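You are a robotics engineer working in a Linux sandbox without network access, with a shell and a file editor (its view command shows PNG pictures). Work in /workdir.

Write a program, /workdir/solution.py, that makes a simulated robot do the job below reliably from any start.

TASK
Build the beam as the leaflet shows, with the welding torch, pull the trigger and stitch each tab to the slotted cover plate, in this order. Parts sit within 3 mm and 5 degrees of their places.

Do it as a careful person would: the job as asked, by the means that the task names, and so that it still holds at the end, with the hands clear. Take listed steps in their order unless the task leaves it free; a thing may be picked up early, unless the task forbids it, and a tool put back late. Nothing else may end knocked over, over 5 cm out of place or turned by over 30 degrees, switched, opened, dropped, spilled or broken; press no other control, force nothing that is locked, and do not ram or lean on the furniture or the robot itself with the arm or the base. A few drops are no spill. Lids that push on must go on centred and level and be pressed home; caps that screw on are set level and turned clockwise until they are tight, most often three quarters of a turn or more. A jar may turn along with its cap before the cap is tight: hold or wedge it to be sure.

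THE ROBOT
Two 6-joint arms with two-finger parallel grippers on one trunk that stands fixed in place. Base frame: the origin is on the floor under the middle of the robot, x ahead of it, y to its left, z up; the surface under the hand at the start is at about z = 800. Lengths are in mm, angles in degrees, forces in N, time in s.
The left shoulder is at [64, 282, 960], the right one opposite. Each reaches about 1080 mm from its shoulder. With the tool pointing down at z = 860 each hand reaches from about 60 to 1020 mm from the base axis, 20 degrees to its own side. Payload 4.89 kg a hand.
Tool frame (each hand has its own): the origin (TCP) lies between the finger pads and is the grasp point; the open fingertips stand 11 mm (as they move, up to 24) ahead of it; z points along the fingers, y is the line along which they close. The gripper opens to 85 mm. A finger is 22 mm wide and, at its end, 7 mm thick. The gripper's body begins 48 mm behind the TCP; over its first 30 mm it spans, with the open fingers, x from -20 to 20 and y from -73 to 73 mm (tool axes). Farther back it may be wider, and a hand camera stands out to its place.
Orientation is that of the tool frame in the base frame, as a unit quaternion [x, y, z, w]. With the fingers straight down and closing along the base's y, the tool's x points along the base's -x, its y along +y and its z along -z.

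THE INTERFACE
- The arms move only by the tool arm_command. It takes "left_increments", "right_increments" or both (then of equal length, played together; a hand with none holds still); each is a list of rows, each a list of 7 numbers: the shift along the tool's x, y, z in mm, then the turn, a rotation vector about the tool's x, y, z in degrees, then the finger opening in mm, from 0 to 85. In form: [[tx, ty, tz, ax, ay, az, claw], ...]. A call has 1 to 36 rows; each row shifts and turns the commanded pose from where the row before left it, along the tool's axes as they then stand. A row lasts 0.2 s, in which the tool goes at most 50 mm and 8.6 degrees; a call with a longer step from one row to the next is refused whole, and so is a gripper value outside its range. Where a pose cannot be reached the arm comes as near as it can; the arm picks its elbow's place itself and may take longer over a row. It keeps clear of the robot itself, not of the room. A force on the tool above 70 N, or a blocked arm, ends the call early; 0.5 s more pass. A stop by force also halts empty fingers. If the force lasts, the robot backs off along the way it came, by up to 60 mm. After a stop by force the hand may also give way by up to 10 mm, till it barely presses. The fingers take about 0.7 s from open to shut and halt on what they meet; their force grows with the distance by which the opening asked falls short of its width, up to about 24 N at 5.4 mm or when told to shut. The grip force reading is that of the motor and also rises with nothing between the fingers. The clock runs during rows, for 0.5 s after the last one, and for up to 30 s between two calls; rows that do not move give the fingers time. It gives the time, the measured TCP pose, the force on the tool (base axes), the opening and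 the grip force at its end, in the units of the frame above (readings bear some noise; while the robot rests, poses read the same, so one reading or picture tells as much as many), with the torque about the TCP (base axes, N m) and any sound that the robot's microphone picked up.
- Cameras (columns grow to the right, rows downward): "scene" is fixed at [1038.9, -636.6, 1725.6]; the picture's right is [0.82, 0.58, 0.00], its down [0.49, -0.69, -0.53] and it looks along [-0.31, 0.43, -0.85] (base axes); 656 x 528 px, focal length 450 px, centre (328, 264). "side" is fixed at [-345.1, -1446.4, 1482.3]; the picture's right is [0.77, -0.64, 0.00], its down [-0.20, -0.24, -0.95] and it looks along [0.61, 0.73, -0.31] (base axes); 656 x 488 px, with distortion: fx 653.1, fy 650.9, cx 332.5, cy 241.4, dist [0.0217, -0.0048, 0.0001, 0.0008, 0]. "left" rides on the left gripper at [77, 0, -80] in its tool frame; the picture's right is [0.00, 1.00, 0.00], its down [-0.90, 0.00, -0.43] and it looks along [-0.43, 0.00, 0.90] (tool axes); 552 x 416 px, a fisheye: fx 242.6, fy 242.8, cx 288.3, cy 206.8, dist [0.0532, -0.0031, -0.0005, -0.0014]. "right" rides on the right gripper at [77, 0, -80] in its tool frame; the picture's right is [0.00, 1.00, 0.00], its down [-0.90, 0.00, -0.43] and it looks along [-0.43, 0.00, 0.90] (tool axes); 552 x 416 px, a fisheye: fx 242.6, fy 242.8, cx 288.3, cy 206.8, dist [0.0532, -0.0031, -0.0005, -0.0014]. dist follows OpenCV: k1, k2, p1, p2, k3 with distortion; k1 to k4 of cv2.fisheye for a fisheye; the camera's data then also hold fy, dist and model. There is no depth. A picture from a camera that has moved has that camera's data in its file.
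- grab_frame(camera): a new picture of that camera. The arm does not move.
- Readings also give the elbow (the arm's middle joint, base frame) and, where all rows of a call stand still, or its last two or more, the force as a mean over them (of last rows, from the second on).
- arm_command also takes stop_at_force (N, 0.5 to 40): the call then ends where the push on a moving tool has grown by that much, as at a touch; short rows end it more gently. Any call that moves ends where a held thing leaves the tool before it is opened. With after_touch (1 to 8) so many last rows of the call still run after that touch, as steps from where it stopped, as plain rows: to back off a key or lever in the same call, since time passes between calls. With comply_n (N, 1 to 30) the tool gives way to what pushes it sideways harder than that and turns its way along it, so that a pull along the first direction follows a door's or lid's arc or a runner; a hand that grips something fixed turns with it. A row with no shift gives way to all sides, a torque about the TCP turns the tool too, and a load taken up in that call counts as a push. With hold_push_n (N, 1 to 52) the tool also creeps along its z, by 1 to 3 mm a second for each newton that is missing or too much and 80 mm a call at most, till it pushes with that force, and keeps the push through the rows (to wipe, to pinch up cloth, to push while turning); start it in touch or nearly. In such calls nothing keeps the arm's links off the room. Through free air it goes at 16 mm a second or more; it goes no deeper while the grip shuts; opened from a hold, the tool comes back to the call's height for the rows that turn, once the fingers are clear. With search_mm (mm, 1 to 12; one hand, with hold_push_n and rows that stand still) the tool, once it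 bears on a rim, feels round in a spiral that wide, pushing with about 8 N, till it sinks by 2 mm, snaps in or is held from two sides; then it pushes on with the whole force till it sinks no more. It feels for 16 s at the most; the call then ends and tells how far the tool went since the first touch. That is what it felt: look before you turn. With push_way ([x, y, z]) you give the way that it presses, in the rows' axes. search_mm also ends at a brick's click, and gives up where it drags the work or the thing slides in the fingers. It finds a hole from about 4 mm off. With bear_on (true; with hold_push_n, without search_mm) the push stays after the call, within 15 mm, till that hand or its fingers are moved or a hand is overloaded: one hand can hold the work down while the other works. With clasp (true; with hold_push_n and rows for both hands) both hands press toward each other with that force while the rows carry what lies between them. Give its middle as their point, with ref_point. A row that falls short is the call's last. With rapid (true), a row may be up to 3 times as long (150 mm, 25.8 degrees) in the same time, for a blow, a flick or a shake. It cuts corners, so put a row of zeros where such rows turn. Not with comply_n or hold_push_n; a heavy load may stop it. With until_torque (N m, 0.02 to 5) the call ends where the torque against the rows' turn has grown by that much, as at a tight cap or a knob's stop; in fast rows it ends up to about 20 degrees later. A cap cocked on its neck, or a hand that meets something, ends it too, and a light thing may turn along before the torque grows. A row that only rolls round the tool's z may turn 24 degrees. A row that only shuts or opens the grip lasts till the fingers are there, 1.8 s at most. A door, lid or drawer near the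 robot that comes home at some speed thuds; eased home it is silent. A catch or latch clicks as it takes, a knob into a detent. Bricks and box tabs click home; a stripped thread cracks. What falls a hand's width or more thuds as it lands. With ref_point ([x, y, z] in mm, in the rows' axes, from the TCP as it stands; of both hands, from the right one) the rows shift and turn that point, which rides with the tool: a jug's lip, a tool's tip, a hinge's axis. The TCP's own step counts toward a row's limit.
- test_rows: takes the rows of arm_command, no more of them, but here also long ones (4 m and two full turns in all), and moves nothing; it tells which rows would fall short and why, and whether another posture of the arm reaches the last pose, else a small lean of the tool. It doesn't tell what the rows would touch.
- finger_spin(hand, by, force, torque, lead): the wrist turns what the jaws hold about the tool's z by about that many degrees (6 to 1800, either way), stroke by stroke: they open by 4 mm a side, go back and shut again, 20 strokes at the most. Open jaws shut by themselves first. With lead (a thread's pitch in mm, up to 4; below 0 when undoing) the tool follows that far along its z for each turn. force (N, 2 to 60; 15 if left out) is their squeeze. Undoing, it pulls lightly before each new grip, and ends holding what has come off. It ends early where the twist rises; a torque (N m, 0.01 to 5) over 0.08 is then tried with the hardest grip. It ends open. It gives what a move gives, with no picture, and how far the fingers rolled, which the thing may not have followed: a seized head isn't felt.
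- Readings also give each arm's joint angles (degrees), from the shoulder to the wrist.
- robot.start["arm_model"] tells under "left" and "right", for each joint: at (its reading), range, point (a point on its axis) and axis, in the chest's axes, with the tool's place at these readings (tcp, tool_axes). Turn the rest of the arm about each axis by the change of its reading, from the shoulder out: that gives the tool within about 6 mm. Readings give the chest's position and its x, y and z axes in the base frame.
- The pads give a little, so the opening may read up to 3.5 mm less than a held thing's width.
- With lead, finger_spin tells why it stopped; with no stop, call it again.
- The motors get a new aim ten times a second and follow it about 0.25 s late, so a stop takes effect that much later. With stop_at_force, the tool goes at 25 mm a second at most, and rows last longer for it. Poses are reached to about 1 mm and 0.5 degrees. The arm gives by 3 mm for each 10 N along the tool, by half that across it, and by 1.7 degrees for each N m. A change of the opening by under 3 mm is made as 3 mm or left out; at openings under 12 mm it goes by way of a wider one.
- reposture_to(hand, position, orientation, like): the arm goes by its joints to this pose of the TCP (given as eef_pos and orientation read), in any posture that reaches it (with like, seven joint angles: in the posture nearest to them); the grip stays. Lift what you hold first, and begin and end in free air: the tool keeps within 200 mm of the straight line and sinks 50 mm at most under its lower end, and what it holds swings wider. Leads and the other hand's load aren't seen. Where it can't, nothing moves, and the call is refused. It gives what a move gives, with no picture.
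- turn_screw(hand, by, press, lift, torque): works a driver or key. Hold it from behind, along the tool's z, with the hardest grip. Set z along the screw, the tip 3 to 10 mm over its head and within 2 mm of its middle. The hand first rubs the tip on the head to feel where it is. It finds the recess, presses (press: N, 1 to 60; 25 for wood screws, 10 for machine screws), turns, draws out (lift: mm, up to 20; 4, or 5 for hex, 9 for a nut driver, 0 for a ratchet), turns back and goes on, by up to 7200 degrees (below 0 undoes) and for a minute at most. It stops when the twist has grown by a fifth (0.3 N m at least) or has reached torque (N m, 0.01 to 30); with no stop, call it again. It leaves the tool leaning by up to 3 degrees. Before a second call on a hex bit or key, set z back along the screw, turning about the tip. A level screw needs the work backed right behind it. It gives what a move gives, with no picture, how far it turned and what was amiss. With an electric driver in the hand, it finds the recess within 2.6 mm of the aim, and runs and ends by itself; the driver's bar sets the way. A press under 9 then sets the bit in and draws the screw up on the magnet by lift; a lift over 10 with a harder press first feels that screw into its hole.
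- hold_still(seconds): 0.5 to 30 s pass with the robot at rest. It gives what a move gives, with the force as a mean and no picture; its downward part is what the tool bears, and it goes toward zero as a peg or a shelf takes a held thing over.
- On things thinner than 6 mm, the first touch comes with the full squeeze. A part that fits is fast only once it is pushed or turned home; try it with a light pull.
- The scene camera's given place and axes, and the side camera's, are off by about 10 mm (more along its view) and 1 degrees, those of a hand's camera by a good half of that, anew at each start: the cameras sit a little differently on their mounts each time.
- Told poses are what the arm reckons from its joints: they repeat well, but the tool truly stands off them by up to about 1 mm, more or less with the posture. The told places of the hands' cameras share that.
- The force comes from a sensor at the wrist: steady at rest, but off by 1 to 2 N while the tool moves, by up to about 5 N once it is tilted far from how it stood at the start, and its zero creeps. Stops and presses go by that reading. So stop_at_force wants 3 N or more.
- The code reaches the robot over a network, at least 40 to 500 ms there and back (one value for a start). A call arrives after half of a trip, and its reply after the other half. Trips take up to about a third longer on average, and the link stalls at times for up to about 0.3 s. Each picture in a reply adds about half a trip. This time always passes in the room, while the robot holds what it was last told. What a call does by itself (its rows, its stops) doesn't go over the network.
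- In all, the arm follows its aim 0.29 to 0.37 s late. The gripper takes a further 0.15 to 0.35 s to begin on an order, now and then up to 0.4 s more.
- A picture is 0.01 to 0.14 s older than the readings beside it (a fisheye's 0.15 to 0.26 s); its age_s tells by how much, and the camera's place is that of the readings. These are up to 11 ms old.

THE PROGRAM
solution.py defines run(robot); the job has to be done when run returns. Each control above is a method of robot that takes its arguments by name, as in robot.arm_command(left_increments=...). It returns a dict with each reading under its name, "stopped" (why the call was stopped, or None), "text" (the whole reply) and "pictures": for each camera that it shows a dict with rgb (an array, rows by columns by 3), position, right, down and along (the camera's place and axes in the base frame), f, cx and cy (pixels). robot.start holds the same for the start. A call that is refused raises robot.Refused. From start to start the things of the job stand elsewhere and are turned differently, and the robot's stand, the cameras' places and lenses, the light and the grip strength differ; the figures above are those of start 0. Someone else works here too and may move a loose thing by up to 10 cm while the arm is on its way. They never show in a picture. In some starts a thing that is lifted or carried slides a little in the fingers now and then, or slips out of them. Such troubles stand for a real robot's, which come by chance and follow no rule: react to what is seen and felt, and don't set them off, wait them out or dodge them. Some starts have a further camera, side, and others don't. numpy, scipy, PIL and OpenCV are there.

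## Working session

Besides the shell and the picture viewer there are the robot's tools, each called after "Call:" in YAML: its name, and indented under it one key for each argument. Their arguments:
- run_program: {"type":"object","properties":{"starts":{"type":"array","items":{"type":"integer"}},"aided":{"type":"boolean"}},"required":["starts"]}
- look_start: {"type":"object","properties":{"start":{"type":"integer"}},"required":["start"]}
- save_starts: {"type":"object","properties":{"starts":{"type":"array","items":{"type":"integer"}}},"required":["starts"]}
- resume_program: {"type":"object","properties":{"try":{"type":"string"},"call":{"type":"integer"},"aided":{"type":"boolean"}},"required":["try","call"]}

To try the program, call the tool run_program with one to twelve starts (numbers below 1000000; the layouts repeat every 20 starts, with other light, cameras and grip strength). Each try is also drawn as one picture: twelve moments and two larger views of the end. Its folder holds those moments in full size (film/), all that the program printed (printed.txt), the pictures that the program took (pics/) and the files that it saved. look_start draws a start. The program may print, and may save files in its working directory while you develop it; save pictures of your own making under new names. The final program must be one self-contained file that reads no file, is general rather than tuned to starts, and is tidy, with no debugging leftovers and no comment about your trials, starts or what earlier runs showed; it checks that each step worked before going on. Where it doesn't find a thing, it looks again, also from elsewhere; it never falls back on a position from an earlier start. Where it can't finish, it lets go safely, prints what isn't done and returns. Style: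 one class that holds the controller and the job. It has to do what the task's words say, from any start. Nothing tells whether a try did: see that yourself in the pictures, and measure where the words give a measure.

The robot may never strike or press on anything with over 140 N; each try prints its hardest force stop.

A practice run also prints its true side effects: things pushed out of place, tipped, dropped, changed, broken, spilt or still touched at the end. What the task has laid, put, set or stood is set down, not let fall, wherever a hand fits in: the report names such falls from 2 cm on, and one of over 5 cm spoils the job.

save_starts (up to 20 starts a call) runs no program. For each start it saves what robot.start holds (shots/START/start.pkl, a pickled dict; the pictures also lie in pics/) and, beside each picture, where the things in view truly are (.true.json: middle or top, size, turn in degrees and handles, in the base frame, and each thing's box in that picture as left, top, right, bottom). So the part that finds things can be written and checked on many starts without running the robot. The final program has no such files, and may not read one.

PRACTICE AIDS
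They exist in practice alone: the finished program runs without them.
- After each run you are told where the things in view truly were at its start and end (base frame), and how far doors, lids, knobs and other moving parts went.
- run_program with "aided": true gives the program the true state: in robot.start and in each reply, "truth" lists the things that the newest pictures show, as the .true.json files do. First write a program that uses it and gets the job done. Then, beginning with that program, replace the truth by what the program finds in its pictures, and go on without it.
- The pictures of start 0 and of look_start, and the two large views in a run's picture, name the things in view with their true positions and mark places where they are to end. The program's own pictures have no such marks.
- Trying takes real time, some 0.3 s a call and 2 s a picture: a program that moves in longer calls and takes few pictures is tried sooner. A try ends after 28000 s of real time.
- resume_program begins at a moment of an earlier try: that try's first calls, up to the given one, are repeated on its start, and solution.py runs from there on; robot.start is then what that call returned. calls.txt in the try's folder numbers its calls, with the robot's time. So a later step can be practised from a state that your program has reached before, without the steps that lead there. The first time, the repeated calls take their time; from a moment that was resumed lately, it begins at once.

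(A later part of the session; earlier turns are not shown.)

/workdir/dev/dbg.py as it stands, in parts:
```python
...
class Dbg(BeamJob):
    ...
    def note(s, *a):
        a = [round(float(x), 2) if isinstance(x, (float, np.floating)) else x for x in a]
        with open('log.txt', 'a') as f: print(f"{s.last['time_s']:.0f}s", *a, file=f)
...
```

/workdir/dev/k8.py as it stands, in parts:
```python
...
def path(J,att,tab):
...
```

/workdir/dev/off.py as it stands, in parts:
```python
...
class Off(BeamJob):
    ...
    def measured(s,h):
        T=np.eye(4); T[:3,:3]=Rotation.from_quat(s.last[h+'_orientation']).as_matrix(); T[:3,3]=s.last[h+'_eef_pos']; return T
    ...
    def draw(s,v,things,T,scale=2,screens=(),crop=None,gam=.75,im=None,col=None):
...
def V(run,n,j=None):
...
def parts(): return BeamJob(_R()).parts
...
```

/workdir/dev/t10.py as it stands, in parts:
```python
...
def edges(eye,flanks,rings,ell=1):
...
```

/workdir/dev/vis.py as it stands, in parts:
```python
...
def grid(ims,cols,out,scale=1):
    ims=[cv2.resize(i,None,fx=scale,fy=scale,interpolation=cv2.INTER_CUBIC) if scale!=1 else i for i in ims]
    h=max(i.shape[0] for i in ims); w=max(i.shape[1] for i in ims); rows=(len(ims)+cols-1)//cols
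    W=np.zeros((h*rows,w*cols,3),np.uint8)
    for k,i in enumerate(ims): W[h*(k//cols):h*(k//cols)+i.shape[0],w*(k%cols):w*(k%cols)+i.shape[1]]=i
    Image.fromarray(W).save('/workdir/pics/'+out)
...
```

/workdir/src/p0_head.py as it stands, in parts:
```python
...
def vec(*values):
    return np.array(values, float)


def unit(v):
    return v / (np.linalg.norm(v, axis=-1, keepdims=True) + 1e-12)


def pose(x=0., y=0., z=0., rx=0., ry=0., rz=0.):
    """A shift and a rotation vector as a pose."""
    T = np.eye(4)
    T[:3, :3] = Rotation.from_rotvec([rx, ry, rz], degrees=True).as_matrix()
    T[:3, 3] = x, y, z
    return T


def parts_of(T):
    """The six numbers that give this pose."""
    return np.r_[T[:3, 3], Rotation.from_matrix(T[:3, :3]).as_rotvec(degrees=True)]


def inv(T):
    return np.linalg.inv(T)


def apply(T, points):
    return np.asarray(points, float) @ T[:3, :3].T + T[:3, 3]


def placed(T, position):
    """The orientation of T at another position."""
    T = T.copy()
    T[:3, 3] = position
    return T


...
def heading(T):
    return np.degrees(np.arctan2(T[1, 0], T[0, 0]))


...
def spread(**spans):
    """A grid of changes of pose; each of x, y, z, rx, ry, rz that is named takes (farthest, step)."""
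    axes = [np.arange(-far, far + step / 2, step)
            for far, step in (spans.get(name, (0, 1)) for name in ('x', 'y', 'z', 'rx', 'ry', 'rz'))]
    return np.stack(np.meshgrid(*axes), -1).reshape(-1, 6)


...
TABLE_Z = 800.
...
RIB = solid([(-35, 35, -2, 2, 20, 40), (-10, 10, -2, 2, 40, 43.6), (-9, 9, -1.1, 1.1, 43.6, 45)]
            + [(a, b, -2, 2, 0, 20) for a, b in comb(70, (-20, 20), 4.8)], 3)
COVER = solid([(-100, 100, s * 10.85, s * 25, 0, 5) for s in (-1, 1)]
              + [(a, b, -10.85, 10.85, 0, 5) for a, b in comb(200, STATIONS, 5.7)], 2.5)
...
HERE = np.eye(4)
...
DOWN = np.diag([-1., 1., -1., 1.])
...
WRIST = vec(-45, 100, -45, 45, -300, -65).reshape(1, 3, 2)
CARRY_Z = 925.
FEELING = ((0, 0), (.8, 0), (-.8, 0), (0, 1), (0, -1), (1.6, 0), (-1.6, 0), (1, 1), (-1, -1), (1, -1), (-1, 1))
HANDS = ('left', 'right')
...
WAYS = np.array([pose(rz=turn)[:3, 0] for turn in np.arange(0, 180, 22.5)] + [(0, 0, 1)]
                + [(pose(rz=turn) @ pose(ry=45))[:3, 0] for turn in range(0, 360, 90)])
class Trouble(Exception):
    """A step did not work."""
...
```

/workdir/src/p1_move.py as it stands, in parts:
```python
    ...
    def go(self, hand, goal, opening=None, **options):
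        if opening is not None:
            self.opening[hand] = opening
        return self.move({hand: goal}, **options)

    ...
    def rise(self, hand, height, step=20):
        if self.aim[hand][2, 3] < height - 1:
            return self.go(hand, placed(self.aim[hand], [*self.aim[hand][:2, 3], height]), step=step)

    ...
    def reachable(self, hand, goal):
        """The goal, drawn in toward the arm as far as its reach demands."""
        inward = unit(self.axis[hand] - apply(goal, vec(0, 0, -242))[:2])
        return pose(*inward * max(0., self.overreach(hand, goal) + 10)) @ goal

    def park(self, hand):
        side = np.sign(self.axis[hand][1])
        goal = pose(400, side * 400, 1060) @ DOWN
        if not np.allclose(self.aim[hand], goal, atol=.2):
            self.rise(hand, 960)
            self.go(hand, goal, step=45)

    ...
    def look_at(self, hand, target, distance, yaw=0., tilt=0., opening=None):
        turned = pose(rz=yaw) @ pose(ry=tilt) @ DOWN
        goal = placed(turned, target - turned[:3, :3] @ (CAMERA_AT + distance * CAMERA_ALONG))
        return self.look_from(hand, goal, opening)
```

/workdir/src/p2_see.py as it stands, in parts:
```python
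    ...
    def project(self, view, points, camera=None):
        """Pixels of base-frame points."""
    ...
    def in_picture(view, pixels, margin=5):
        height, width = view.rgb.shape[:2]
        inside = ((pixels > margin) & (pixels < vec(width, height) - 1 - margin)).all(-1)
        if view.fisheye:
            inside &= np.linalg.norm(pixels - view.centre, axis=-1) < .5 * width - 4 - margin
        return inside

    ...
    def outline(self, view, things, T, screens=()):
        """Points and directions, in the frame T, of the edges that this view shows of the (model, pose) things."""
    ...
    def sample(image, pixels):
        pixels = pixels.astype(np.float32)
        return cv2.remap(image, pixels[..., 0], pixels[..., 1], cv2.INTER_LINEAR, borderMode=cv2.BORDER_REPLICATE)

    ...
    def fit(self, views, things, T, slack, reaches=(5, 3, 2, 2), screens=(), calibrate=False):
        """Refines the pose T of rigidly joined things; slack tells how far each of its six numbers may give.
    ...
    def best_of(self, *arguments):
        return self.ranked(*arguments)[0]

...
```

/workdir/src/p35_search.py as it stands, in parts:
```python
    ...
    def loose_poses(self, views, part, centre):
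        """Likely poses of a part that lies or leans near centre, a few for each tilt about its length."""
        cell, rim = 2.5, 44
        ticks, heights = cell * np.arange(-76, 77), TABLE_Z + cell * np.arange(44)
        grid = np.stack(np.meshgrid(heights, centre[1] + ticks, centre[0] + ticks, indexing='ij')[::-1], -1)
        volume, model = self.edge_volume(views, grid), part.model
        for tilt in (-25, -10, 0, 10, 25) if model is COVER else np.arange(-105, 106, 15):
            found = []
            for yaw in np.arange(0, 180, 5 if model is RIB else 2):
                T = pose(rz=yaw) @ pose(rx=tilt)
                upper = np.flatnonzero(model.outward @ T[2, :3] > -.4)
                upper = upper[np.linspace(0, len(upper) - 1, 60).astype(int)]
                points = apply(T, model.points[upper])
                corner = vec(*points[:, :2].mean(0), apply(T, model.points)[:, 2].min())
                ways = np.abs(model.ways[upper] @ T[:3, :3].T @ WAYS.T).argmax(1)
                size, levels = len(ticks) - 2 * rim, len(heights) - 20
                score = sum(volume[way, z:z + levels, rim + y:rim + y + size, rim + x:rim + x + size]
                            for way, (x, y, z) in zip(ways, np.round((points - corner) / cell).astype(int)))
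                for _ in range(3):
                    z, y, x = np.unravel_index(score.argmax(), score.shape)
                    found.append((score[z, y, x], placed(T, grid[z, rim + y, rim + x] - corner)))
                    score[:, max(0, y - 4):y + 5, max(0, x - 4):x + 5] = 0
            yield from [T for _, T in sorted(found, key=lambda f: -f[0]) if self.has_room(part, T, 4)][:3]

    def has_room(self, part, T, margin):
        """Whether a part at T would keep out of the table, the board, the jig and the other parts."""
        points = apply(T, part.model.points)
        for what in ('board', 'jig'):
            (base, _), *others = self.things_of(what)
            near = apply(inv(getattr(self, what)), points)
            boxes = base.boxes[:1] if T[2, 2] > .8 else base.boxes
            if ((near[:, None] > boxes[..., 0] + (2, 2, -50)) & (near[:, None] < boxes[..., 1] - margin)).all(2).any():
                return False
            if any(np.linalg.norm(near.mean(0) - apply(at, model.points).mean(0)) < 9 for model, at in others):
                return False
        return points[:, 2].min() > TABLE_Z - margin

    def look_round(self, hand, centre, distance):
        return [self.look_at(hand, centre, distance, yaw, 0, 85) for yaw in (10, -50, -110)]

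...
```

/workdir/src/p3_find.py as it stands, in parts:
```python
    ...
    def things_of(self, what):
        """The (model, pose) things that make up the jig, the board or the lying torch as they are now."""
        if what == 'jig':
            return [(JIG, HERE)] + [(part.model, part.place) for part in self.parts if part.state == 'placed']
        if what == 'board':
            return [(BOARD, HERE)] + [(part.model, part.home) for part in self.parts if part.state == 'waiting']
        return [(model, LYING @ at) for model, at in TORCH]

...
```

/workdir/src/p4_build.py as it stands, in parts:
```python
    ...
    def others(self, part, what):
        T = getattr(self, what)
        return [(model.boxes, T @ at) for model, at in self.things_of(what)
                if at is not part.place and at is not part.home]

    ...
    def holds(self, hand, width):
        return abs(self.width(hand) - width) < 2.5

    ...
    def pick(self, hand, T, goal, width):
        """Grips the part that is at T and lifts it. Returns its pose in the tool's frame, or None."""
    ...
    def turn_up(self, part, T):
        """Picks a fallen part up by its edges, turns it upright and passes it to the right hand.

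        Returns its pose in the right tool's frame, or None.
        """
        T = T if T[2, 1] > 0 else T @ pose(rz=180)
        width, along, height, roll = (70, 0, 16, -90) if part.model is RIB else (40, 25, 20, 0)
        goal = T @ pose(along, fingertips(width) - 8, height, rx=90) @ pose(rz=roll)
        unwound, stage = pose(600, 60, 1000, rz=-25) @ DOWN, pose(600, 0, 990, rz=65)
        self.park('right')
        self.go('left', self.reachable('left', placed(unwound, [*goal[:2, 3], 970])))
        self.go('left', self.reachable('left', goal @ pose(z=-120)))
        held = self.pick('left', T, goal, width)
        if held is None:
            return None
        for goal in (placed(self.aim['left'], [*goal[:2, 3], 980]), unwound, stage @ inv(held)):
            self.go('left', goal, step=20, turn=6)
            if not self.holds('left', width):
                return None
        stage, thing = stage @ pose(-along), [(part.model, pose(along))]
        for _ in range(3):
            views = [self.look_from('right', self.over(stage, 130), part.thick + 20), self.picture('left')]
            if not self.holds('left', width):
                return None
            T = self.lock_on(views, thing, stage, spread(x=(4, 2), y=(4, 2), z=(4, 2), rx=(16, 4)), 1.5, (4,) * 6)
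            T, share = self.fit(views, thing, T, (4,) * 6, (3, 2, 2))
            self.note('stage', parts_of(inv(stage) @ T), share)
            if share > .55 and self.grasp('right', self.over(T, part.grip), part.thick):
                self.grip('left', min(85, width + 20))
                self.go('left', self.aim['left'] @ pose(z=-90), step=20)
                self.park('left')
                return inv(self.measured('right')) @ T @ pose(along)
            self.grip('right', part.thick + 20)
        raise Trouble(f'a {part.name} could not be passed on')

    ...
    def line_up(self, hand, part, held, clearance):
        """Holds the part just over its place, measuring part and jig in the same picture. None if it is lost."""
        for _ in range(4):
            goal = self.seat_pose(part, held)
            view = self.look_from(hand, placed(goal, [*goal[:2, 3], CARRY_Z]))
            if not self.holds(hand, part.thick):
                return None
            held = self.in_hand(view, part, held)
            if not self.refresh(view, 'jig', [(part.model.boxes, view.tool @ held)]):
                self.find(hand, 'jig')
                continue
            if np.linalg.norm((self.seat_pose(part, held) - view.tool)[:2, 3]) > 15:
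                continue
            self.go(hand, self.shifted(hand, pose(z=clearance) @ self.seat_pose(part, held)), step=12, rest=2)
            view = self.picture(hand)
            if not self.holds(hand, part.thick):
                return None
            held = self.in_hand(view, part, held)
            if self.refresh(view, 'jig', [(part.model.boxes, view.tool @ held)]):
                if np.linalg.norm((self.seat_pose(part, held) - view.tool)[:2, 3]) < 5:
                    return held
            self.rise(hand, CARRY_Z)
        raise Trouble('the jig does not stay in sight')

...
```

View /workdir/pics/a.png

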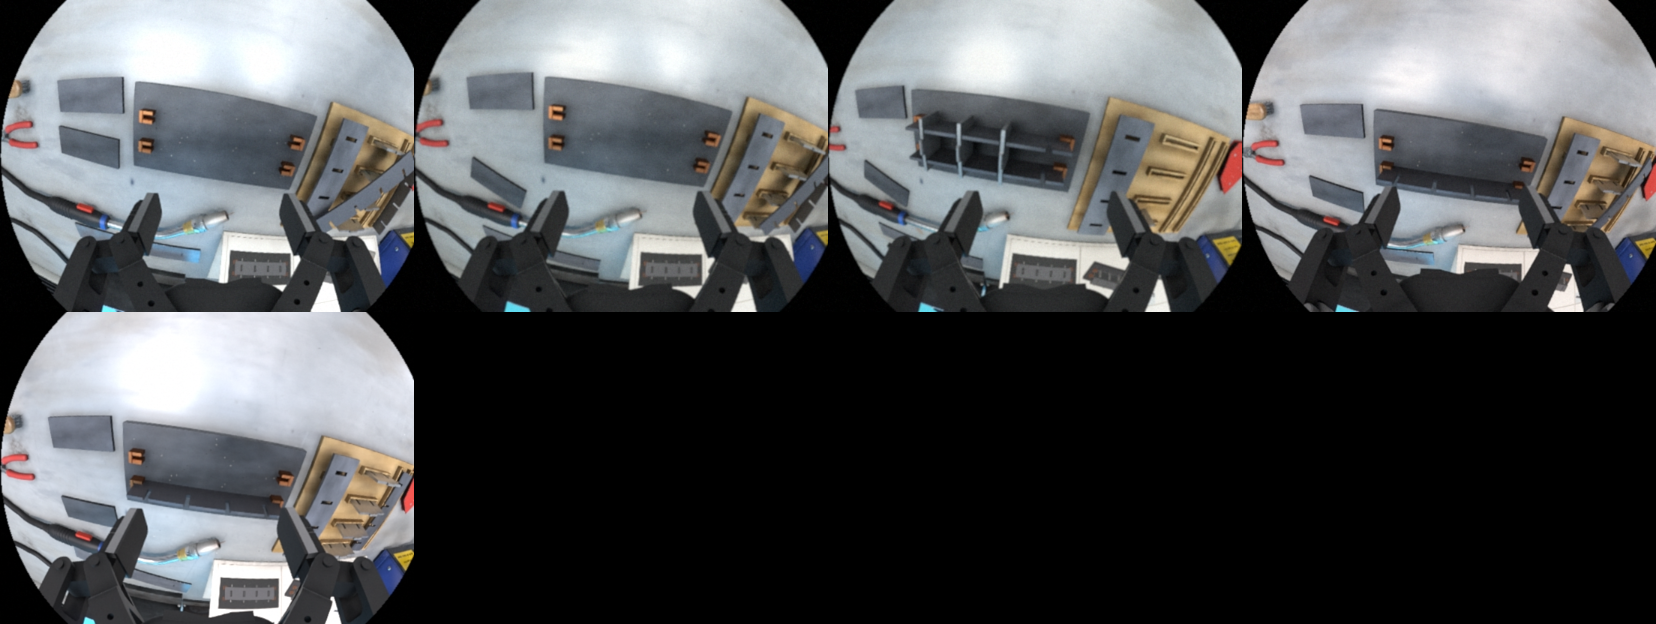

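```bash
cd /workdir; grep -H "left the tool" runs/0[0-6]*/log.txt | grep -v "^runs/06[57]" | cut -c1-200; grep -l "left the tool" runs/*/printed.txt
```

```text
runs/048_start15/log.txt:853s MOVE stopped in row 13 (right hand): the held thing left the tool; the commanded pose is now the measured one ['heard: click, thud'] ['run', 'weld', 'stitch_tabs', 'carry
runs/051_start15/log.txt:897s MOVE stopped in row 2 (left hand): the held thing left the tool; the commanded pose is now the measured one [] ['hand_back', 'regrip', 'grip', 'go']
runs/054_start15/log.txt:851s MOVE stopped in row 12 (right hand): the held thing left the tool; the commanded pose is now the measured one [] ['run', 'weld', 'stitch_tabs', 'carry']
runs/064_start33/log.txt:175s MOVE stopped in row 4 (left hand): the held thing left the tool; the commanded pose is now the measured one [] ['fit_part', 'pick', 'rise', 'go']
runs/064_start34/log.txt:291s MOVE stopped in row 4 (left hand): the held thing left the tool; the commanded pose is now the measured one [] ['insert', 'line_up', 'look_from', 'go']
runs/003_start0/printed.txt
runs/007_start0/printed.txt
runs/008_start0/printed.txt
runs/013_start0/printed.txt
runs/014_start0/printed.txt
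runs/015_start0/printed.txt
runs/016_start0/printed.txt
runs/018_start0/printed.txt
runs/020_start0/printed.txt
runs/025_start0/printed.txt
runs/027_start0/printed.txt
runs/030_start2/printed.txt
runs/030_start3/printed.txt
runs/030_start8/printed.txt
runs/055_start15/printed.txt
```

```bash
cd /workdir/dev; cat > t37.py <<'E'
from off import *
ims=[]
for run,n in (('067_start41',19),('067_start41',51),('067_start42',29),('067_start44',23),('067_start40',19)):
    for i in (0,2):
        j,v=V(run,n+i); ims.append(cv2.resize(v.raw,(414,312)))
grid(ims,4,'a.png')
E
python t37.py
```

```text
(no output)
```

View /workdir/pics/a.png

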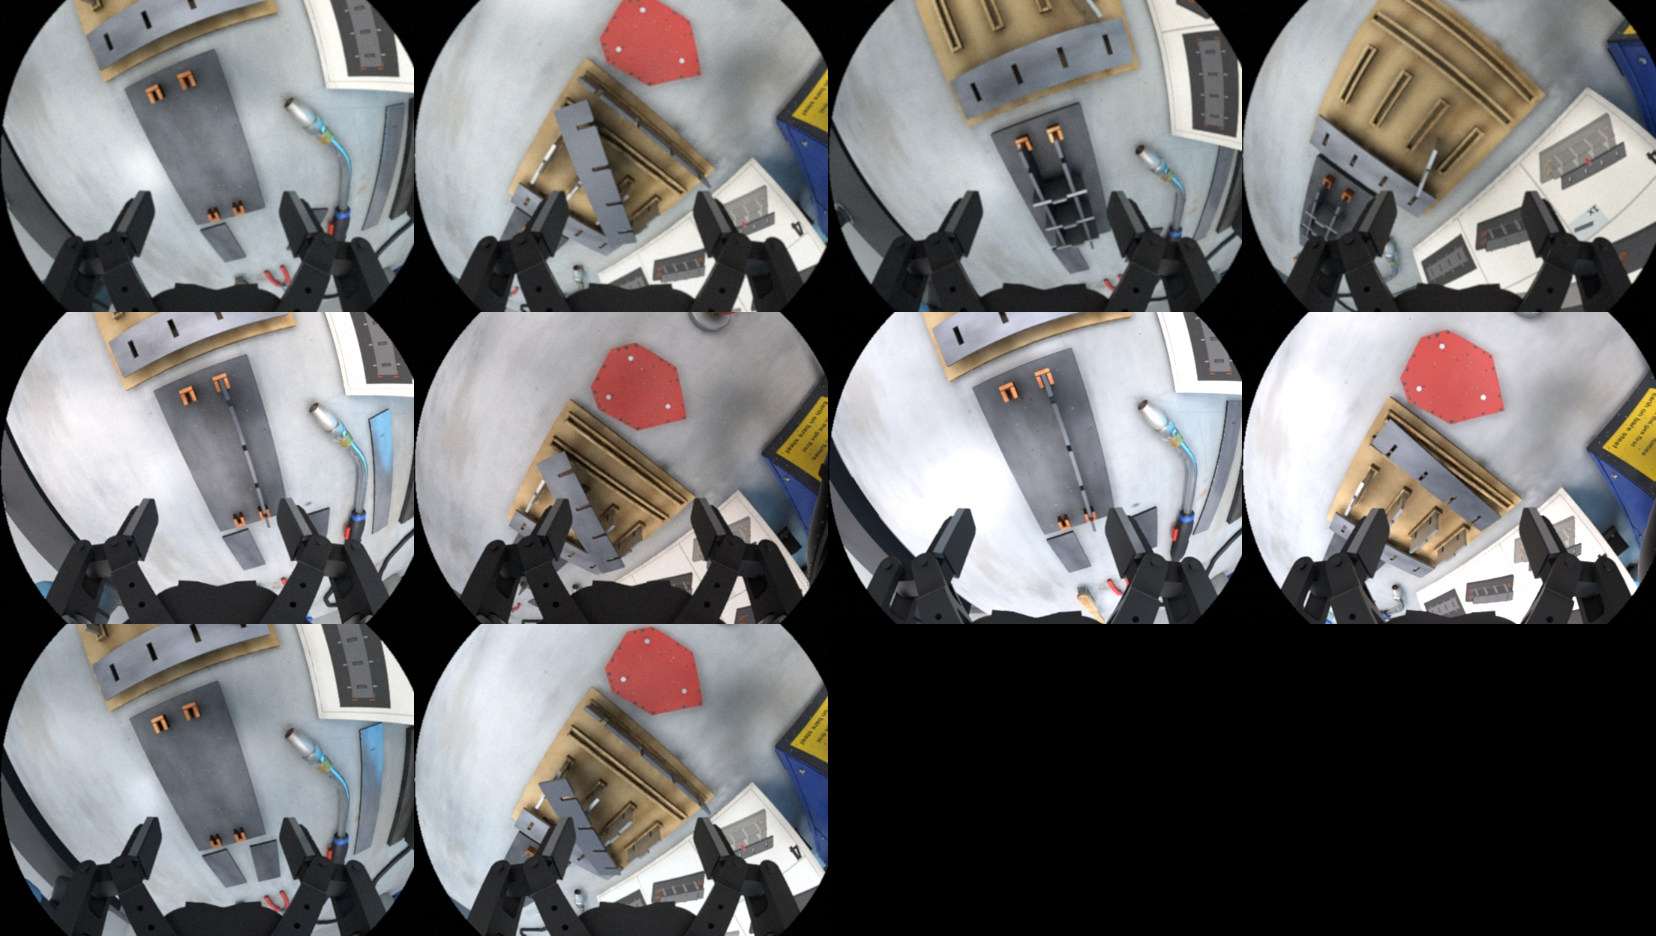

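```bash
cd /workdir/dev; cat > t38.py <<'E'
from off import *
run,n='067_start41',51
views=[V(run,n+i)[1] for i in range(3)]; j,_=V(run,n); part=j.parts[5]
known=j.others(part,'board')+j.others(part,'jig')
T0=pose(675,151,809,rz=-73)
ims=[]
for rx in (-10,0,10):
    T,sh=j.fit(views,[(part.model,HERE)],T0@pose(z=22)@pose(rx=rx)@pose(z=-22),(5,5,5,8,4,4),(6,4,3,2,2),known); print(parts_of(T),sh,j.has_room(part,T,2),j.has_room(part,T,4))
ims=[cv2.resize(j.draw(v,[(part.model,HERE)],T,4,known,crop='auto'),(400,400)) for v in views]
grid(ims,4,'a.png')
for T in j.loose_poses(views,part,(j.board@part.home)[:2,3]):
    print(apply(T,(0,0,22)),heading(T),T[2,2])
E
python t38.py | head -60
```

```text
[674.59 151.04 811.37  -3.74   2.73 -72.87] 0.4798994974874372 True True
[675.6  151.07 809.52  -0.23  -0.64 -73.39] 0.769620253164557 True True
[679.12 150.53 808.22   6.43  -8.1  -74.57] 0.4713375796178344 False True
[620.68 148.94 817.52] 175.0 -0.2588190451025208
[658.09 146.27 817.52] 170.0 -0.2588190451025208
[622.88 162.75 817.52] 89.99999999999999 -0.25881904510252074
[620.64 148.44 817.  ] 175.0 2.2204460492503136e-16
[617.86 145.62 817.  ] 165.0 2.220446049250313e-16
[774.37 265.65 857.  ] 75.0 2.220446049250313e-16
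[620.6  148.03 822.63] 175.0 0.2588190451025208
[620.6  160.53 825.13] 175.0 0.2588190451025208
[621.96 170.25 830.13] 89.99999999999999 0.25881904510252074
[768.8  109.52 817.73] 89.99999999999999 0.5000000000000002
[771.32 109.75 815.23] 95.0 0.5000000000000002
[771.26 109.29 815.23] 85.0 0.5000000000000001
[760.47 107.02 821.97] 89.99999999999999 0.7071067811865475
[770.14 168.78 866.97] 65.0 0.7071067811865475
[760.47 122.02 821.97] 89.99999999999999 0.7071067811865475
[754.51 107.02 822.55] 89.99999999999999 0.8660254037844387
[754.47 106.95 825.05] 85.0 0.8660254037844386
[742.01 107.02 842.55] 89.99999999999999 0.8660254037844387
[621.97 153.07 826.77] 170.0 0.9659258262890684
[677.11 151.91 839.27] 105.00000000000001 0.9659258262890682
[630.43 261.55 849.27] 0.0 0.9659258262890682
[673.59 151.63 834.5 ] 105.00000000000001 1.0
[776.79 232.02 879.5 ] 170.0 1.0000000000000002
[673.65 151.63 834.5 ] 109.99999999999999 1.0
[773.35 105.95 859.27] 140.0 0.9659258262890682
[775.73 105.98 864.27] 135.0 0.9659258262890682
[775.98 105.93 866.77] 145.0 0.9659258262890682
[750.22 197.66 867.55] 85.0 0.8660254037844386
[730.2  107.58 825.05] 89.99999999999999 0.8660254037844387
[752.75 197.74 865.05] 80.0 0.8660254037844386
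[731.75 107.58 821.97] 89.99999999999999 0.7071067811865475
[751.75 202.58 866.97] 89.99999999999999 0.7071067811865475
[754.27 197.74 864.47] 85.0 0.7071067811865474
[728.43 107.58 825.23] 89.99999999999999 0.5000000000000002
[748.46 197.81 870.23] 85.0 0.5000000000000001
[710.93 110.08 852.73] 89.99999999999999 0.5000000000000002
[621.51 148.21 822.63] 0.0 0.25881904510252074
[661.66 148.03 822.63] 5.0 0.2588190451025208
[621.51 160.71 825.13] 0.0 0.25881904510252074
[621.51 148.62 819.5 ] 0.0 2.220446049250313e-16
[622.57 155.37 819.5 ] 95.0 2.220446049250313e-16
[621.51 166.12 817.  ] 0.0 2.220446049250313e-16
[621.51 149.12 820.02] 0.0 -0.25881904510252074
[621.58 146.44 820.02] 5.0 -0.2588190451025208
[621.88 160.25 825.02] 89.99999999999999 -0.25881904510252074
```

View /workdir/pics/a.png

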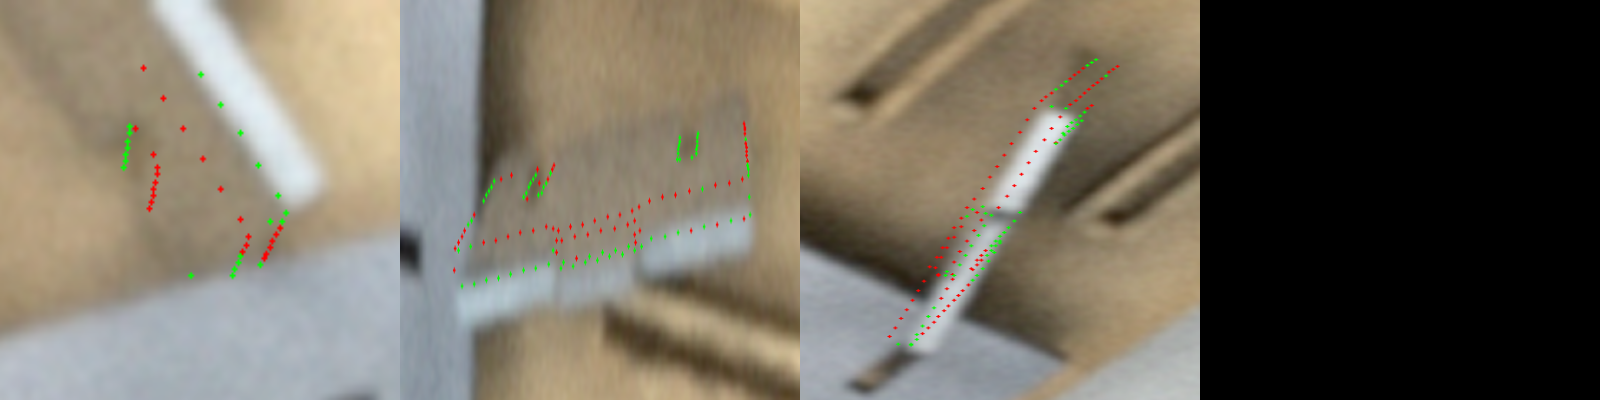

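```bash
cd /workdir; python - <<'E'
p='src/p35_search.py'
s=open(p).read()
s=s.replace("np.arange(-76, 77)","np.arange(-88, 89)").replace("if self.has_room(part, T, 4)][:3]","if self.has_room(part, T, 4)][:4]").replace("for _ in range(3):\n                    z, y, x","for _ in range(4):\n                    z, y, x")
a=s.index("    def look_round")
s=s[:a]+'''    def fit_loose(self, views, part, T):
        """Fits a part that is roughly at T and may lie any way. Returns its pose and the share of confirmed edges."""
        middle = pose(*part.model.points.mean(0))
        thing, screens = [(part.model, inv(middle))], self.others(part, 'board') + self.others(part, 'jig')
        slope = (8, 4) if part.model is RIB else (4, 2)
        T = self.best_of(views, thing, T @ middle, spread(y=(3, 1.5), z=(3, 1.5), rx=(6, 6), ry=slope), 1, screens)
        T, share = self.fit(views, thing, T, (5, 5, 5, 8, 5, 5), (4, 3, 2, 2), screens)
        return T @ inv(middle), share * self.has_room(part, T @ inv(middle), 2)

    def look_round(self, hand, centre, distance):
        return [self.look_at(hand, centre, distance, yaw, 0, 85) for yaw in (10, -50, -110)]

    def search(self, hand, part):
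        """The pose of a part that is not where it should be: looks under the hand, at board and jig, then all round."""
        here, board, jig = (T[:2, 3] for T in (self.measured(hand), self.board, self.jig))
        self.rise(hand, 960)
        for spot, aside in ((here, 0), (board, 0), (jig, 0), (here, 150)):
            views = self.look_round(hand, vec(*spot, TABLE_Z + 20), 230)
            for centre in np.unique([spot + aside * pose(rz=turn)[:2, 0] for turn in range(45, 360, 90)], axis=0):
                T, share = max((self.fit_loose(views, part, T) for T in self.loose_poses(views, part, centre)),
                               key=lambda fit: fit[1], default=(None, 0))
                self.note('search', centre, share, T is not None and parts_of(T))
                if share > .6:
                    closer = self.look_round(hand, apply(T, part.model.points).mean(0), 185)
                    T, share = self.fit_loose(views + closer, part, T)
                    self.note('  closer', parts_of(T), share)
                    if share > .68:
                        return T
        raise Trouble(f'a {part.name} is not to be found')
'''
open(p,'w').write(s)

p='src/p4_build.py'
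s=open(p).read()
a=s.index("        unwound, stage = pose(600"); b=s.index("        stage, thing = stage @ pose(-along)")
s=s[:a]+'''        self.park('right')
        unwound = goal @ pose(z=-120, rz=heading(goal @ DOWN) + 25)
        self.go('left', self.reachable('left', unwound))
        wrist = self.last['left_joint angles'][-1]
        wanted = (wrist - heading(goal @ DOWN) - 25 + 180) % 360 - 180
        turn = np.clip(wanted, -WRIST_ROLL, WRIST_ROLL) - wrist
        for _ in range(2):
            self.go('left', self.aim['left'] @ pose(rz=turn / 2))
        askew = goal @ pose(rz=wrist + turn - wanted)
        held = self.pick('left', askew @ inv(goal) @ T, askew, width)
        if held is None:
            return None
        stage = pose(600, 0, 990, rz=65)
        lifted = self.reachable('left', placed(askew, [*askew[:2, 3], 980]))
        for goal in (lifted, lifted @ pose(rz=-turn / 2), pose(600, 60, 1000, rz=-25) @ DOWN, stage @ inv(held)):
            self.go('left', goal, step=20, turn=6)
            if not self.holds('left', width):
                return None
'''+s[b:]
open(p,'w').write(s)
p='src/p0_head.py'
s=open(p).read()
s=s.replace("CARRY_Z = 925.\n","WRIST_ROLL = 171.\nCARRY_Z = 925.\n")
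open(p,'w').write(s)
E
cd dev; cat > t35.py <<'E'
from off import *
import os
cases=[('067_start41',19,0,(0,0)),('067_start41',51,5,(0,0)),('067_start42',29,1,(0,-50)),('067_start44',23,1,(0,0)),('067_start40',19,0,(0,-50))]
for d in sorted(glob.glob(f'/workdir/runs/065*')):
    for l in open(d+'/log.txt'):
        if 'DROP' in l: k,n=map(int,l.split()[2:4]); cases.append((os.path.basename(d),n,k,(0,0)))
for name,n,k,off in cases[int(sys.argv[1])::2]:
    if name[:3]=='067': n+=3 if n==48 else 0
    views=[V(name,n+i)[1] for i in range(3)]; j,_=V(name,n); part=j.parts[k]
    for p in j.parts:
        if p.state=='lost' and p is not part: p.state='waiting'
    c=(j.board@part.home)[:2,3]+off; t=time.time()
    cand=list(j.loose_poses(views,part,c)); t1=time.time()
    fits=sorted([j.fit_loose(views,part,T) for T in cand],key=lambda f:-f[1])
    print(name,k,f'{t1-t:.0f}s {time.time()-t1:.0f}s'); shown=[]
    for T,sh in fits:
        if len(shown)<2 and all(np.abs(apply(T,part.model.points).mean(0)-apply(B,part.model.points).mean(0)).max()>3 for B in shown):
            shown.append(T); print('   ',round(sh,2),'mid',apply(T,(0,0,20)),'hd',round(heading(T)),'up',T[2,:3],flush=True)
E
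(OMP_NUM_THREADS=1 timeout 570 python t35.py 0 > /tmp/a0 2>&1 &  OMP_NUM_THREADS=1 timeout 570 python t35.py 1 > /tmp/a1 2>&1; wait); cat /tmp/a0 /tmp/a1
```

```text
067_start41 0 30s 19s
    0.83 mid [605.9  212.69 853.95] hd 145 up [-0.07  1.    0.04]
    0.75 mid [725.16 180.68 848.07] hd 92 up [ 0.04 -0.7   0.71]
067_start42 1 29s 18s
    0.87 mid [598.49 150.67 855.28] hd 150 up [-0.09  0.99 -0.11]
    0.79 mid [640.81 126.34 861.44] hd 150 up [-0.08  0.97 -0.22]
067_start40 0 31s 26s
    0.67 mid [778.52  15.12 841.07] hd 90 up [ 0.03 -0.81  0.59]
    0.66 mid [780.59   7.23 838.87] hd 89 up [-0.   -0.81  0.59]
065_start41 3 24s 16s
    0.88 mid [590.99 188.26 833.46] hd 90 up [-0.13  0.21  0.97]
    0.51 mid [700.69 250.59 873.89] hd 91 up [ 0.03 -0.39  0.92]
065_start41 6 19s 13s
    0.81 mid [614.87  86.3  845.3 ] hd 0 up [ 0. -0.  1.]
    0.59 mid [664.97  86.37 845.03] hd 0 up [-0.   -0.01  1.  ]
065_start42 3 25s 19s
    0.81 mid [575.14 134.74 829.86] hd 91 up [-0.    0.01  1.  ]
    0.62 mid [578.11 131.28 829.87] hd 91 up [-0.01 -0.13  0.99]
065_start42 6 23s 15s
    0.82 mid [603.68  31.01 845.24] hd 1 up [-0.   -0.01  1.  ]
    0.61 mid [653.67  31.54 845.21] hd 1 up [-0.   -0.01  1.  ]
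065_start44 2 21s 20s
    0.83 mid [633.26 235.56 829.59] hd 90 up [-0.01  0.01  1.  ]
    0.55 mid [630.18 234.87 830.91] hd 87 up [-0.1   0.11  0.99]
067_start41 5 21s 15s
    0.66 mid [759.35 103.21 824.32] hd 91 up [ 0.03 -0.68  0.73]
    0.61 mid [756.86  90.41 820.31] hd 88 up [-0.04 -0.52  0.85]
067_start44 1 31s 20s
    0.84 mid [715.95 318.   821.66] hd 174 up [ 0.   -1.    0.01]
    0.69 mid [824.82 262.85 846.13] hd 89 up [-0.01 -0.71  0.71]
065_start41 0 30s 25s
    0.91 mid [615.67 256.5  828.67] hd 180 up [ 0.01 -0.    1.  ]
    0.68 mid [640.18 247.82 831.04] hd 0 up [-0.   -0.44  0.9 ]
065_start41 4 28s 18s
    0.8 mid [662.86 182.31 818.09] hd 92 up [ 0.01  0.97 -0.25]
    0.62 mid [756.81  79.01 847.59] hd 92 up [ 0.09 -0.32  0.94]
065_start42 1 33s 28s
    0.9 mid [599.59 245.3  833.79] hd 1 up [-0.05  0.04  1.  ]
    0.75 mid [599.8  236.09 836.07] hd 1 up [-0.05 -0.43  0.9 ]
065_start42 5 25s 19s
    0.61 mid [792.73  41.44 849.22] hd 128 up [0.16 0.39 0.91]
    0.59 mid [760.38  28.74 851.02] hd 91 up [ 0.04 -0.15  0.99]
065_start44 1 33s 26s
    0.89 mid [714.95 347.13 834.  ] hd 0 up [ 0.04 -0.01  1.  ]
    0.74 mid [714.67 338.31 836.19] hd -180 up [-0.04  0.45  0.89]
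065_start44 6 21s 11s
    0.8 mid [713.13 141.67 845.21] hd 1 up [-0. -0.  1.]
    0.58 mid [763.13 142.53 844.89] hd 1 up [-0. -0.  1.]
```

```bash
cd /workdir; python - <<'E'
p='src/p35_search.py'
s=open(p).read()
b=s.index("    def has_room")
s='''
    def edge_volume(self, view, grid):
        """For each of the directions WAYS and each point of the grid, how well the view shows such an edge there."""
        pixels = self.project(view, grid).astype(np.float32)
        soft, flat = cv2.GaussianBlur(view.rgb, (0, 0), 1), pixels.reshape(-1, grid.shape[2], 2)
        gx, gy = (self.sample(cv2.Sobel(soft, -1, *d), flat).reshape(grid.shape) for d in ((1, 0), (0, 1)))
        steps, volume = np.stack(np.gradient(pixels, axis=(2, 1, 0)), -1), []
        for way in WAYS.astype(np.float32):
            x, y = np.split(unit(steps @ way), 2, axis=-1)
            volume.append(np.linalg.norm(gx * y - gy * x, axis=-1) - np.linalg.norm(gx * x + gy * y, axis=-1))
        return np.tanh(np.maximum(volume, 0) / .25) * self.in_picture(view, pixels)

    def loose_poses(self, views, part, centre):
        """Likely poses of a part near centre, a few for each tilt about its length, from edges that are new."""
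        cell, rim, model = 2.5, 44, part.model
        ticks, heights = cell * np.arange(-88, 89), TABLE_Z + cell * np.arange(44)
        grid = np.stack(np.meshgrid(heights, centre[1] + ticks, centre[0] + ticks, indexing='ij')[::-1], -1)
        volume = sum(self.edge_volume(view, grid) for view in views)
        volume *= 1 - .9 * np.max([self.edge_volume(view, grid) for view in self.earlier], axis=0)
        size, levels = len(ticks) - 2 * rim, len(heights) - 20
        for tilt in (-25, -10, 0, 10, 25) if model is COVER else np.arange(-105, 106, 15):
            found = []
            for yaw in np.arange(0, 180, 5 if model is RIB else 2):
                T = pose(rz=yaw) @ pose(rx=tilt)
                upper = np.flatnonzero(model.outward @ T[2, :3] > -.4)
                upper = upper[np.linspace(0, len(upper) - 1, 60).astype(int)]
                points = apply(T, model.points[upper])
                corner = vec(*points[:, :2].mean(0), apply(T, model.points)[:, 2].min())
                ways = np.abs(model.ways[upper] @ T[:3, :3].T @ WAYS.T).argmax(1)
                score = sum(volume[way, z:z + levels, rim + y:rim + y + size, rim + x:rim + x + size]
                            for way, (x, y, z) in zip(ways, np.round((points - corner) / cell).astype(int)))
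                for _ in range(4):
                    z, y, x = np.unravel_index(score.argmax(), score.shape)
                    found.append((score[z, y, x], placed(T, grid[z, rim + y, rim + x] - corner)))
                    score[:, max(0, y - 4):y + 5, max(0, x - 4):x + 5] = 0
            yield from [(sc, T) for sc, T in sorted(found, key=lambda f: -f[0]) if self.has_room(part, T, 4)][:4]

'''+s[b:]
open(p,'w').write(s)
E
cd dev; cat > t35.py <<'E'
from off import *
import os
cases=[('067_start41',19,0,(0,0)),('067_start41',51,5,(0,0)),('067_start42',29,1,(0,-50)),('067_start44',23,1,(0,0)),('067_start40',19,0,(0,-50))]
for d in sorted(glob.glob(f'/workdir/runs/065*')):
    for l in open(d+'/log.txt'):
        if 'DROP' in l: k,n=map(int,l.split()[2:4]); cases.append((os.path.basename(d),n,k,(0,0)))
for name,n,k,off in cases[int(sys.argv[1])::2]:
    views=[V(name,n+i)[1] for i in range(3)]; j,_=V(name,n); part=j.parts[k]
    pics=[l.split() for l in open(f'/workdir/runs/{name}/log.txt') if ' pic ' in l and int(l.split()[2])<n]
    j.earlier=[V(name,int([p for p in pics if w in p][-1][2]))[1] for w in ('find','locate')]
    for p in j.parts:
        if p.state=='lost' and p is not part: p.state='waiting'
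    c=(j.board@part.home)[:2,3]+off; t=time.time()
    cand=list(j.loose_poses(views,part,c))+[(0,j.board@part.home)]; t1=time.time()
    fits=sorted([(*j.fit_loose(views,part,T),sc) for sc,T in cand],key=lambda f:-f[1])
    print(name,k,f'{t1-t:.0f}s {time.time()-t1:.0f}s'); shown=[]
    for T,sh,sc in fits:
        if len(shown)<2 and all(np.abs(apply(T,part.model.points).mean(0)-apply(B,part.model.points).mean(0)).max()>3 for B in shown):
            shown.append(T); print('   ',round(sh,2),'sc',round(float(sc)),'rank',sum(f[2]>sc for f in fits),'mid',apply(T,(0,0,20)),'hd',round(heading(T)),'up',T[2,:3],flush=True)
E
(OMP_NUM_THREADS=1 timeout 570 python t35.py 0 > /tmp/a0 2>&1 &  OMP_NUM_THREADS=1 timeout 570 python t35.py 1 > /tmp/a1 2>&1; wait); cat /tmp/a0 /tmp/a1
```

```text
067_start41 0 61s 27s
    0.86 sc 40 rank 43 mid [605.84 212.67 854.02] hd 145 up [-0.07  1.    0.06]
    0.74 sc 46 rank 14 mid [714.72 227.69 858.49] hd 86 up [-0.07 -0.7   0.71]
067_start42 1 57s 21s
    0.87 sc 45 rank 23 mid [598.49 150.67 855.29] hd 150 up [-0.09  0.99 -0.11]
    0.78 sc 50 rank 4 mid [710.88 206.79 858.85] hd 87 up [-0.05 -0.76  0.65]
067_start40 0 55s 31s
    0.82 sc 37 rank 43 mid [664.32  58.69 853.73] hd 146 up [0.11 0.98 0.16]
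    0.74 sc 46 rank 9 mid [777.31 101.99 844.26] hd 88 up [-0.04 -0.68  0.73]
065_start41 3 52s 28s
    0.7 sc 84 rank 1 mid [595.46  90.87 857.3 ] hd -5 up [-0.09 -0.73  0.68]
    0.64 sc 82 rank 5 mid [586.91  91.37 857.81] hd 173 up [0.12 0.73 0.68]
065_start41 6 58s 16s
    0.81 sc 73 rank 2 mid [614.87  86.34 845.27] hd 0 up [ 0.   -0.01  1.  ]
    0.57 sc 64 rank 5 mid [615.11  88.02 841.18] hd 0 up [-0.01 -0.29  0.96]
065_start42 3 49s 18s
    0.82 sc 0 rank 60 mid [575.13 134.75 829.85] hd 91 up [-0.    0.01  1.  ]
    0.68 sc 83 rank 1 mid [597.72  48.06 867.43] hd 6 up [ 0.08 -0.71  0.7 ]
065_start42 6 38s 12s
    0.82 sc 60 rank 16 mid [603.68  30.98 845.23] hd 1 up [-0. -0.  1.]
    0.61 sc 63 rank 12 mid [653.67  31.56 845.21] hd 1 up [-0.   -0.01  1.  ]
067_start41 5 47s 21s
    0.66 sc 73 rank 1 mid [736.82  79.6  850.95] hd 98 up [ 0.16 -0.56  0.81]
    0.65 sc 70 rank 3 mid [737.1   77.14 859.58] hd 86 up [-0.09 -0.63  0.77]
067_start44 1 55s 22s
    0.84 sc 36 rank 43 mid [715.95 318.   821.65] hd 174 up [ 0.   -1.    0.01]
    0.58 sc 37 rank 38 mid [666.3  323.19 821.79] hd -6 up [-0.01  1.    0.02]
065_start41 0 50s 30s
    0.91 sc 0 rank 60 mid [615.61 256.47 828.69] hd 0 up [-0.  0.  1.]
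    0.64 sc 60 rank 36 mid [611.49 251.41 838.58] hd 180 up [0.01 0.44 0.9 ]
065_start41 4 59s 22s
    0.8 sc 79 rank 6 mid [662.86 182.3  818.08] hd 92 up [ 0.01  0.97 -0.25]
    0.59 sc 68 rank 24 mid [637.11 102.67 868.24] hd -6 up [-0.11 -0.73  0.68]
065_start42 1 89s 29s
    0.89 sc 0 rank 60 mid [599.57 244.46 834.06] hd 1 up [-0.05 -0.01  1.  ]
    0.69 sc 62 rank 27 mid [601.79 209.11 837.  ] hd 4 up [ 0.1  -0.06  0.99]
065_start42 5 46s 15s
    0.86 sc 0 rank 60 mid [680.65 133.77 834.46] hd 91 up [-0.14 -0.18  0.97]
    0.6 sc 66 rank 12 mid [762.56  23.82 837.47] hd 90 up [-0.17 -0.14  0.98]
065_start44 1 51s 25s
    0.88 sc 0 rank 60 mid [714.95 347.13 833.98] hd 0 up [ 0.04 -0.01  1.  ]
    0.61 sc 65 rank 3 mid [700.56 300.12 830.61] hd 0 up [-0.01 -0.33  0.94]
```

```bash
cd /workdir/dev; cat > t39.py <<'E'
from off import *
import os
cases=[('067_start41',19,0,(0,0),(605.8,212.7,854),145,(-.07,1,.06)),('067_start41',51,5,(0,0),(675.6,151,829.5),107,(0,0,1)),('067_start42',29,1,(0,-50),(598.5,150.7,855.3),150,(-.09,.99,-.11)),
('067_start44',23,1,(0,0),(716,318,821.6),174,(0,-1,0)),('067_start40',19,0,(0,-50),(664.3,58.7,853.7),146,(.11,.98,.16))]
T_={('41',3):((591,188.3,833.5),90,(-.13,.21,.97)),('41',4):((662.9,182.3,818.1),92,(.01,.97,-.25)),('42',5):((680.6,133.8,834.5),91,(-.14,-.18,.97)),('42',1):((599.6,244.5,834),1,(-.05,0,1)),('42',6):((603.7,31,845.2),1,(0,0,1)),('44',2):((633.3,235.6,829.6),90,(0,0,1))}
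for d in sorted(glob.glob(f'/workdir/runs/065*')):
    for l in open(d+'/log.txt'):
        if 'DROP' in l:
            k,n=map(int,l.split()[2:4])
            if (d[-2:],k) in T_: cases.append((os.path.basename(d),n,k,(0,0),*T_[d[-2:],k]))
def unexplained(self, view):
    weight = np.ones(view.rgb.shape[:2], np.float32)
    for what in ('board', 'jig'):
        T = getattr(self, what)
        points, ways = self.outline(view, self.things_of(what), T)
        ends = np.stack([self.project(view, apply(T, points + k * ways)) for k in (-3, 3)], 1)
        cv2.polylines(weight, np.round(ends).astype(np.int32), False, .3, 3)
    return weight
def cands(j,part,volume,busy,grid,lam):
    cell,rim,model=2.5,44,part.model
    size,levels=grid.shape[1]-2*rim,grid.shape[0]-20; out=[]
    lo,hi=model.points.min(0),model.points.max(0)
    if model is COVER: inner=np.array([(x,y,5) for x in np.linspace(-90,90,8) for y in (-18,18)])
    elif model is RIB: inner=np.array([(x,0,z) for x in np.linspace(-27,27,8) for z in (26,33)])
    else: inner=np.array([(x,0,z) for x in np.linspace(-90,90,8) for z in (7,13)])
    for tilt in (-25, -10, 0, 10, 25) if model is COVER else np.arange(-105, 106, 15):
        found=[]
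        for yaw in np.arange(0, 180, 5 if model is RIB else 2):
            T = pose(rz=yaw) @ pose(rx=tilt)
            upper = np.flatnonzero(model.outward @ T[2, :3] > -.4)
            upper = upper[np.linspace(0, len(upper) - 1, 60).astype(int)]
            points = apply(T, model.points[upper])
            corner = vec(*points[:, :2].mean(0), apply(T, model.points)[:, 2].min())
            ways = np.abs(model.ways[upper] @ T[:3, :3].T @ WAYS.T).argmax(1)
            score = sum(volume[way, z:z + levels, rim + y:rim + y + size, rim + x:rim + x + size] for way, (x, y, z) in zip(ways, np.round((points - corner) / cell).astype(int)))
            if lam: score=score-lam*60/16*sum(busy[z:z + levels, rim + y:rim + y + size, rim + x:rim + x + size] for x,y,z in np.round((apply(T,inner) - corner) / cell).astype(int))
            for _ in range(3):
                z, y, x = np.unravel_index(score.argmax(), score.shape)
                found.append((score[z, y, x], placed(T, grid[z, rim + y, rim + x] - corner)))
                score[:, max(0, y - 4):y + 5, max(0, x - 4):x + 5] = -99
        got=[]
        for sc,T in sorted(found,key=lambda f:-f[0]):
            if all(np.linalg.norm(T[:3,3]-B[:3,3])>10 or abs(T[:3,0]@B[:3,0])<.97 for _,B in got) and j.has_room(part,T,4): got.append((sc,T))
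            if len(got)==10: break
        out.append(got)
    return out
for name,n,k,off,mid,hd,up in cases[int(sys.argv[1])::2]:
    views=[V(name,n+i)[1] for i in range(3)]; j,_=V(name,n); part=j.parts[k]
    for p in j.parts:
        if p.state=='lost' and p is not part: p.state='waiting'
    c=(j.board@part.home)[:2,3]+off; cell=2.5
    ticks, heights = cell * np.arange(-76, 77), TABLE_Z + cell * np.arange(44)
    grid = np.stack(np.meshgrid(heights, c[1] + ticks, c[0] + ticks, indexing='ij')[::-1], -1)
    E=[j.edge_volume(v,grid).astype(np.float32) for v in views]
    W=[j.sample(unexplained(j,v),j.project(v,grid).reshape(-1,grid.shape[2],2)).reshape(grid.shape[:3]) for v in views]
    EW=np.array([e*w for e,w in zip(E,W)]); busy=np.median([e.max(0) for e in E],axis=0); busym=np.mean([e.max(0) for e in E],axis=0)
    res=[]
    geo=np.cbrt(np.prod(EW+.1,0))
    for lab,vol,b,lam in (('sum',EW.mean(0),busy,0),('geo',geo,busy,0),('sum-b',EW.mean(0),busym,1),('geo-b',geo,busy,.5),('nomask-b',np.mean(E,0),busym,1)):
        out=cands(j,part,vol,b,grid,lam); allsc=np.array([s for g in out for s,_ in g]); best=(99,999)
        for g in out:
            for r,(sc,T) in enumerate(g):
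                dh=abs((heading(T)-hd+90)%180-90); flip=np.sign(np.cos(np.radians(heading(T)-hd)))
                if np.linalg.norm(apply(T,(0,0,20))-mid)<8 and dh<8 and T[2,:3]*(flip,flip,1)@vec(*up)>.955: best=min(best,(r,int((allsc>sc).sum())))
        res.append(f'{lab} {best}')
    print(name,k,*res,flush=True)
E
(OMP_NUM_THREADS=1 timeout 570 python t39.py 0 > /tmp/a0 2>&1 &  OMP_NUM_THREADS=1 timeout 570 python t39.py 1 > /tmp/a1 2>&1; wait); cat /tmp/a0 /tmp/a1
```

```text
067_start41 0 sum (0, 8) geo (0, 6) sum-b (0, 0) geo-b (0, 0) nomask-b (0, 0)
067_start42 1 sum (0, 9) geo (0, 11) sum-b (0, 0) geo-b (0, 0) nomask-b (0, 0)
067_start40 0 sum (0, 37) geo (0, 35) sum-b (0, 1) geo-b (0, 1) nomask-b (0, 1)
065_start41 4 sum (0, 0) geo (0, 0) sum-b (0, 0) geo-b (0, 0) nomask-b (0, 0)
065_start42 5 sum (0, 6) geo (0, 7) sum-b (99, 999) geo-b (99, 999) nomask-b (99, 999)
065_start44 2 sum (0, 4) geo (0, 5) sum-b (99, 999) geo-b (99, 999) nomask-b (99, 999)
067_start41 5 sum (0, 30) geo (1, 74) sum-b (99, 999) geo-b (99, 999) nomask-b (99, 999)
067_start44 1 sum (0, 0) geo (0, 0) sum-b (0, 0) geo-b (0, 0) nomask-b (0, 0)
065_start41 3 sum (0, 1) geo (0, 0) sum-b (3, 31) geo-b (0, 0) nomask-b (0, 22)
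065_start42 1 sum (0, 1) geo (0, 1) sum-b (0, 2) geo-b (0, 0) nomask-b (0, 3)
065_start42 6 sum (0, 0) geo (0, 0) sum-b (0, 0) geo-b (0, 0) nomask-b (0, 0)
```

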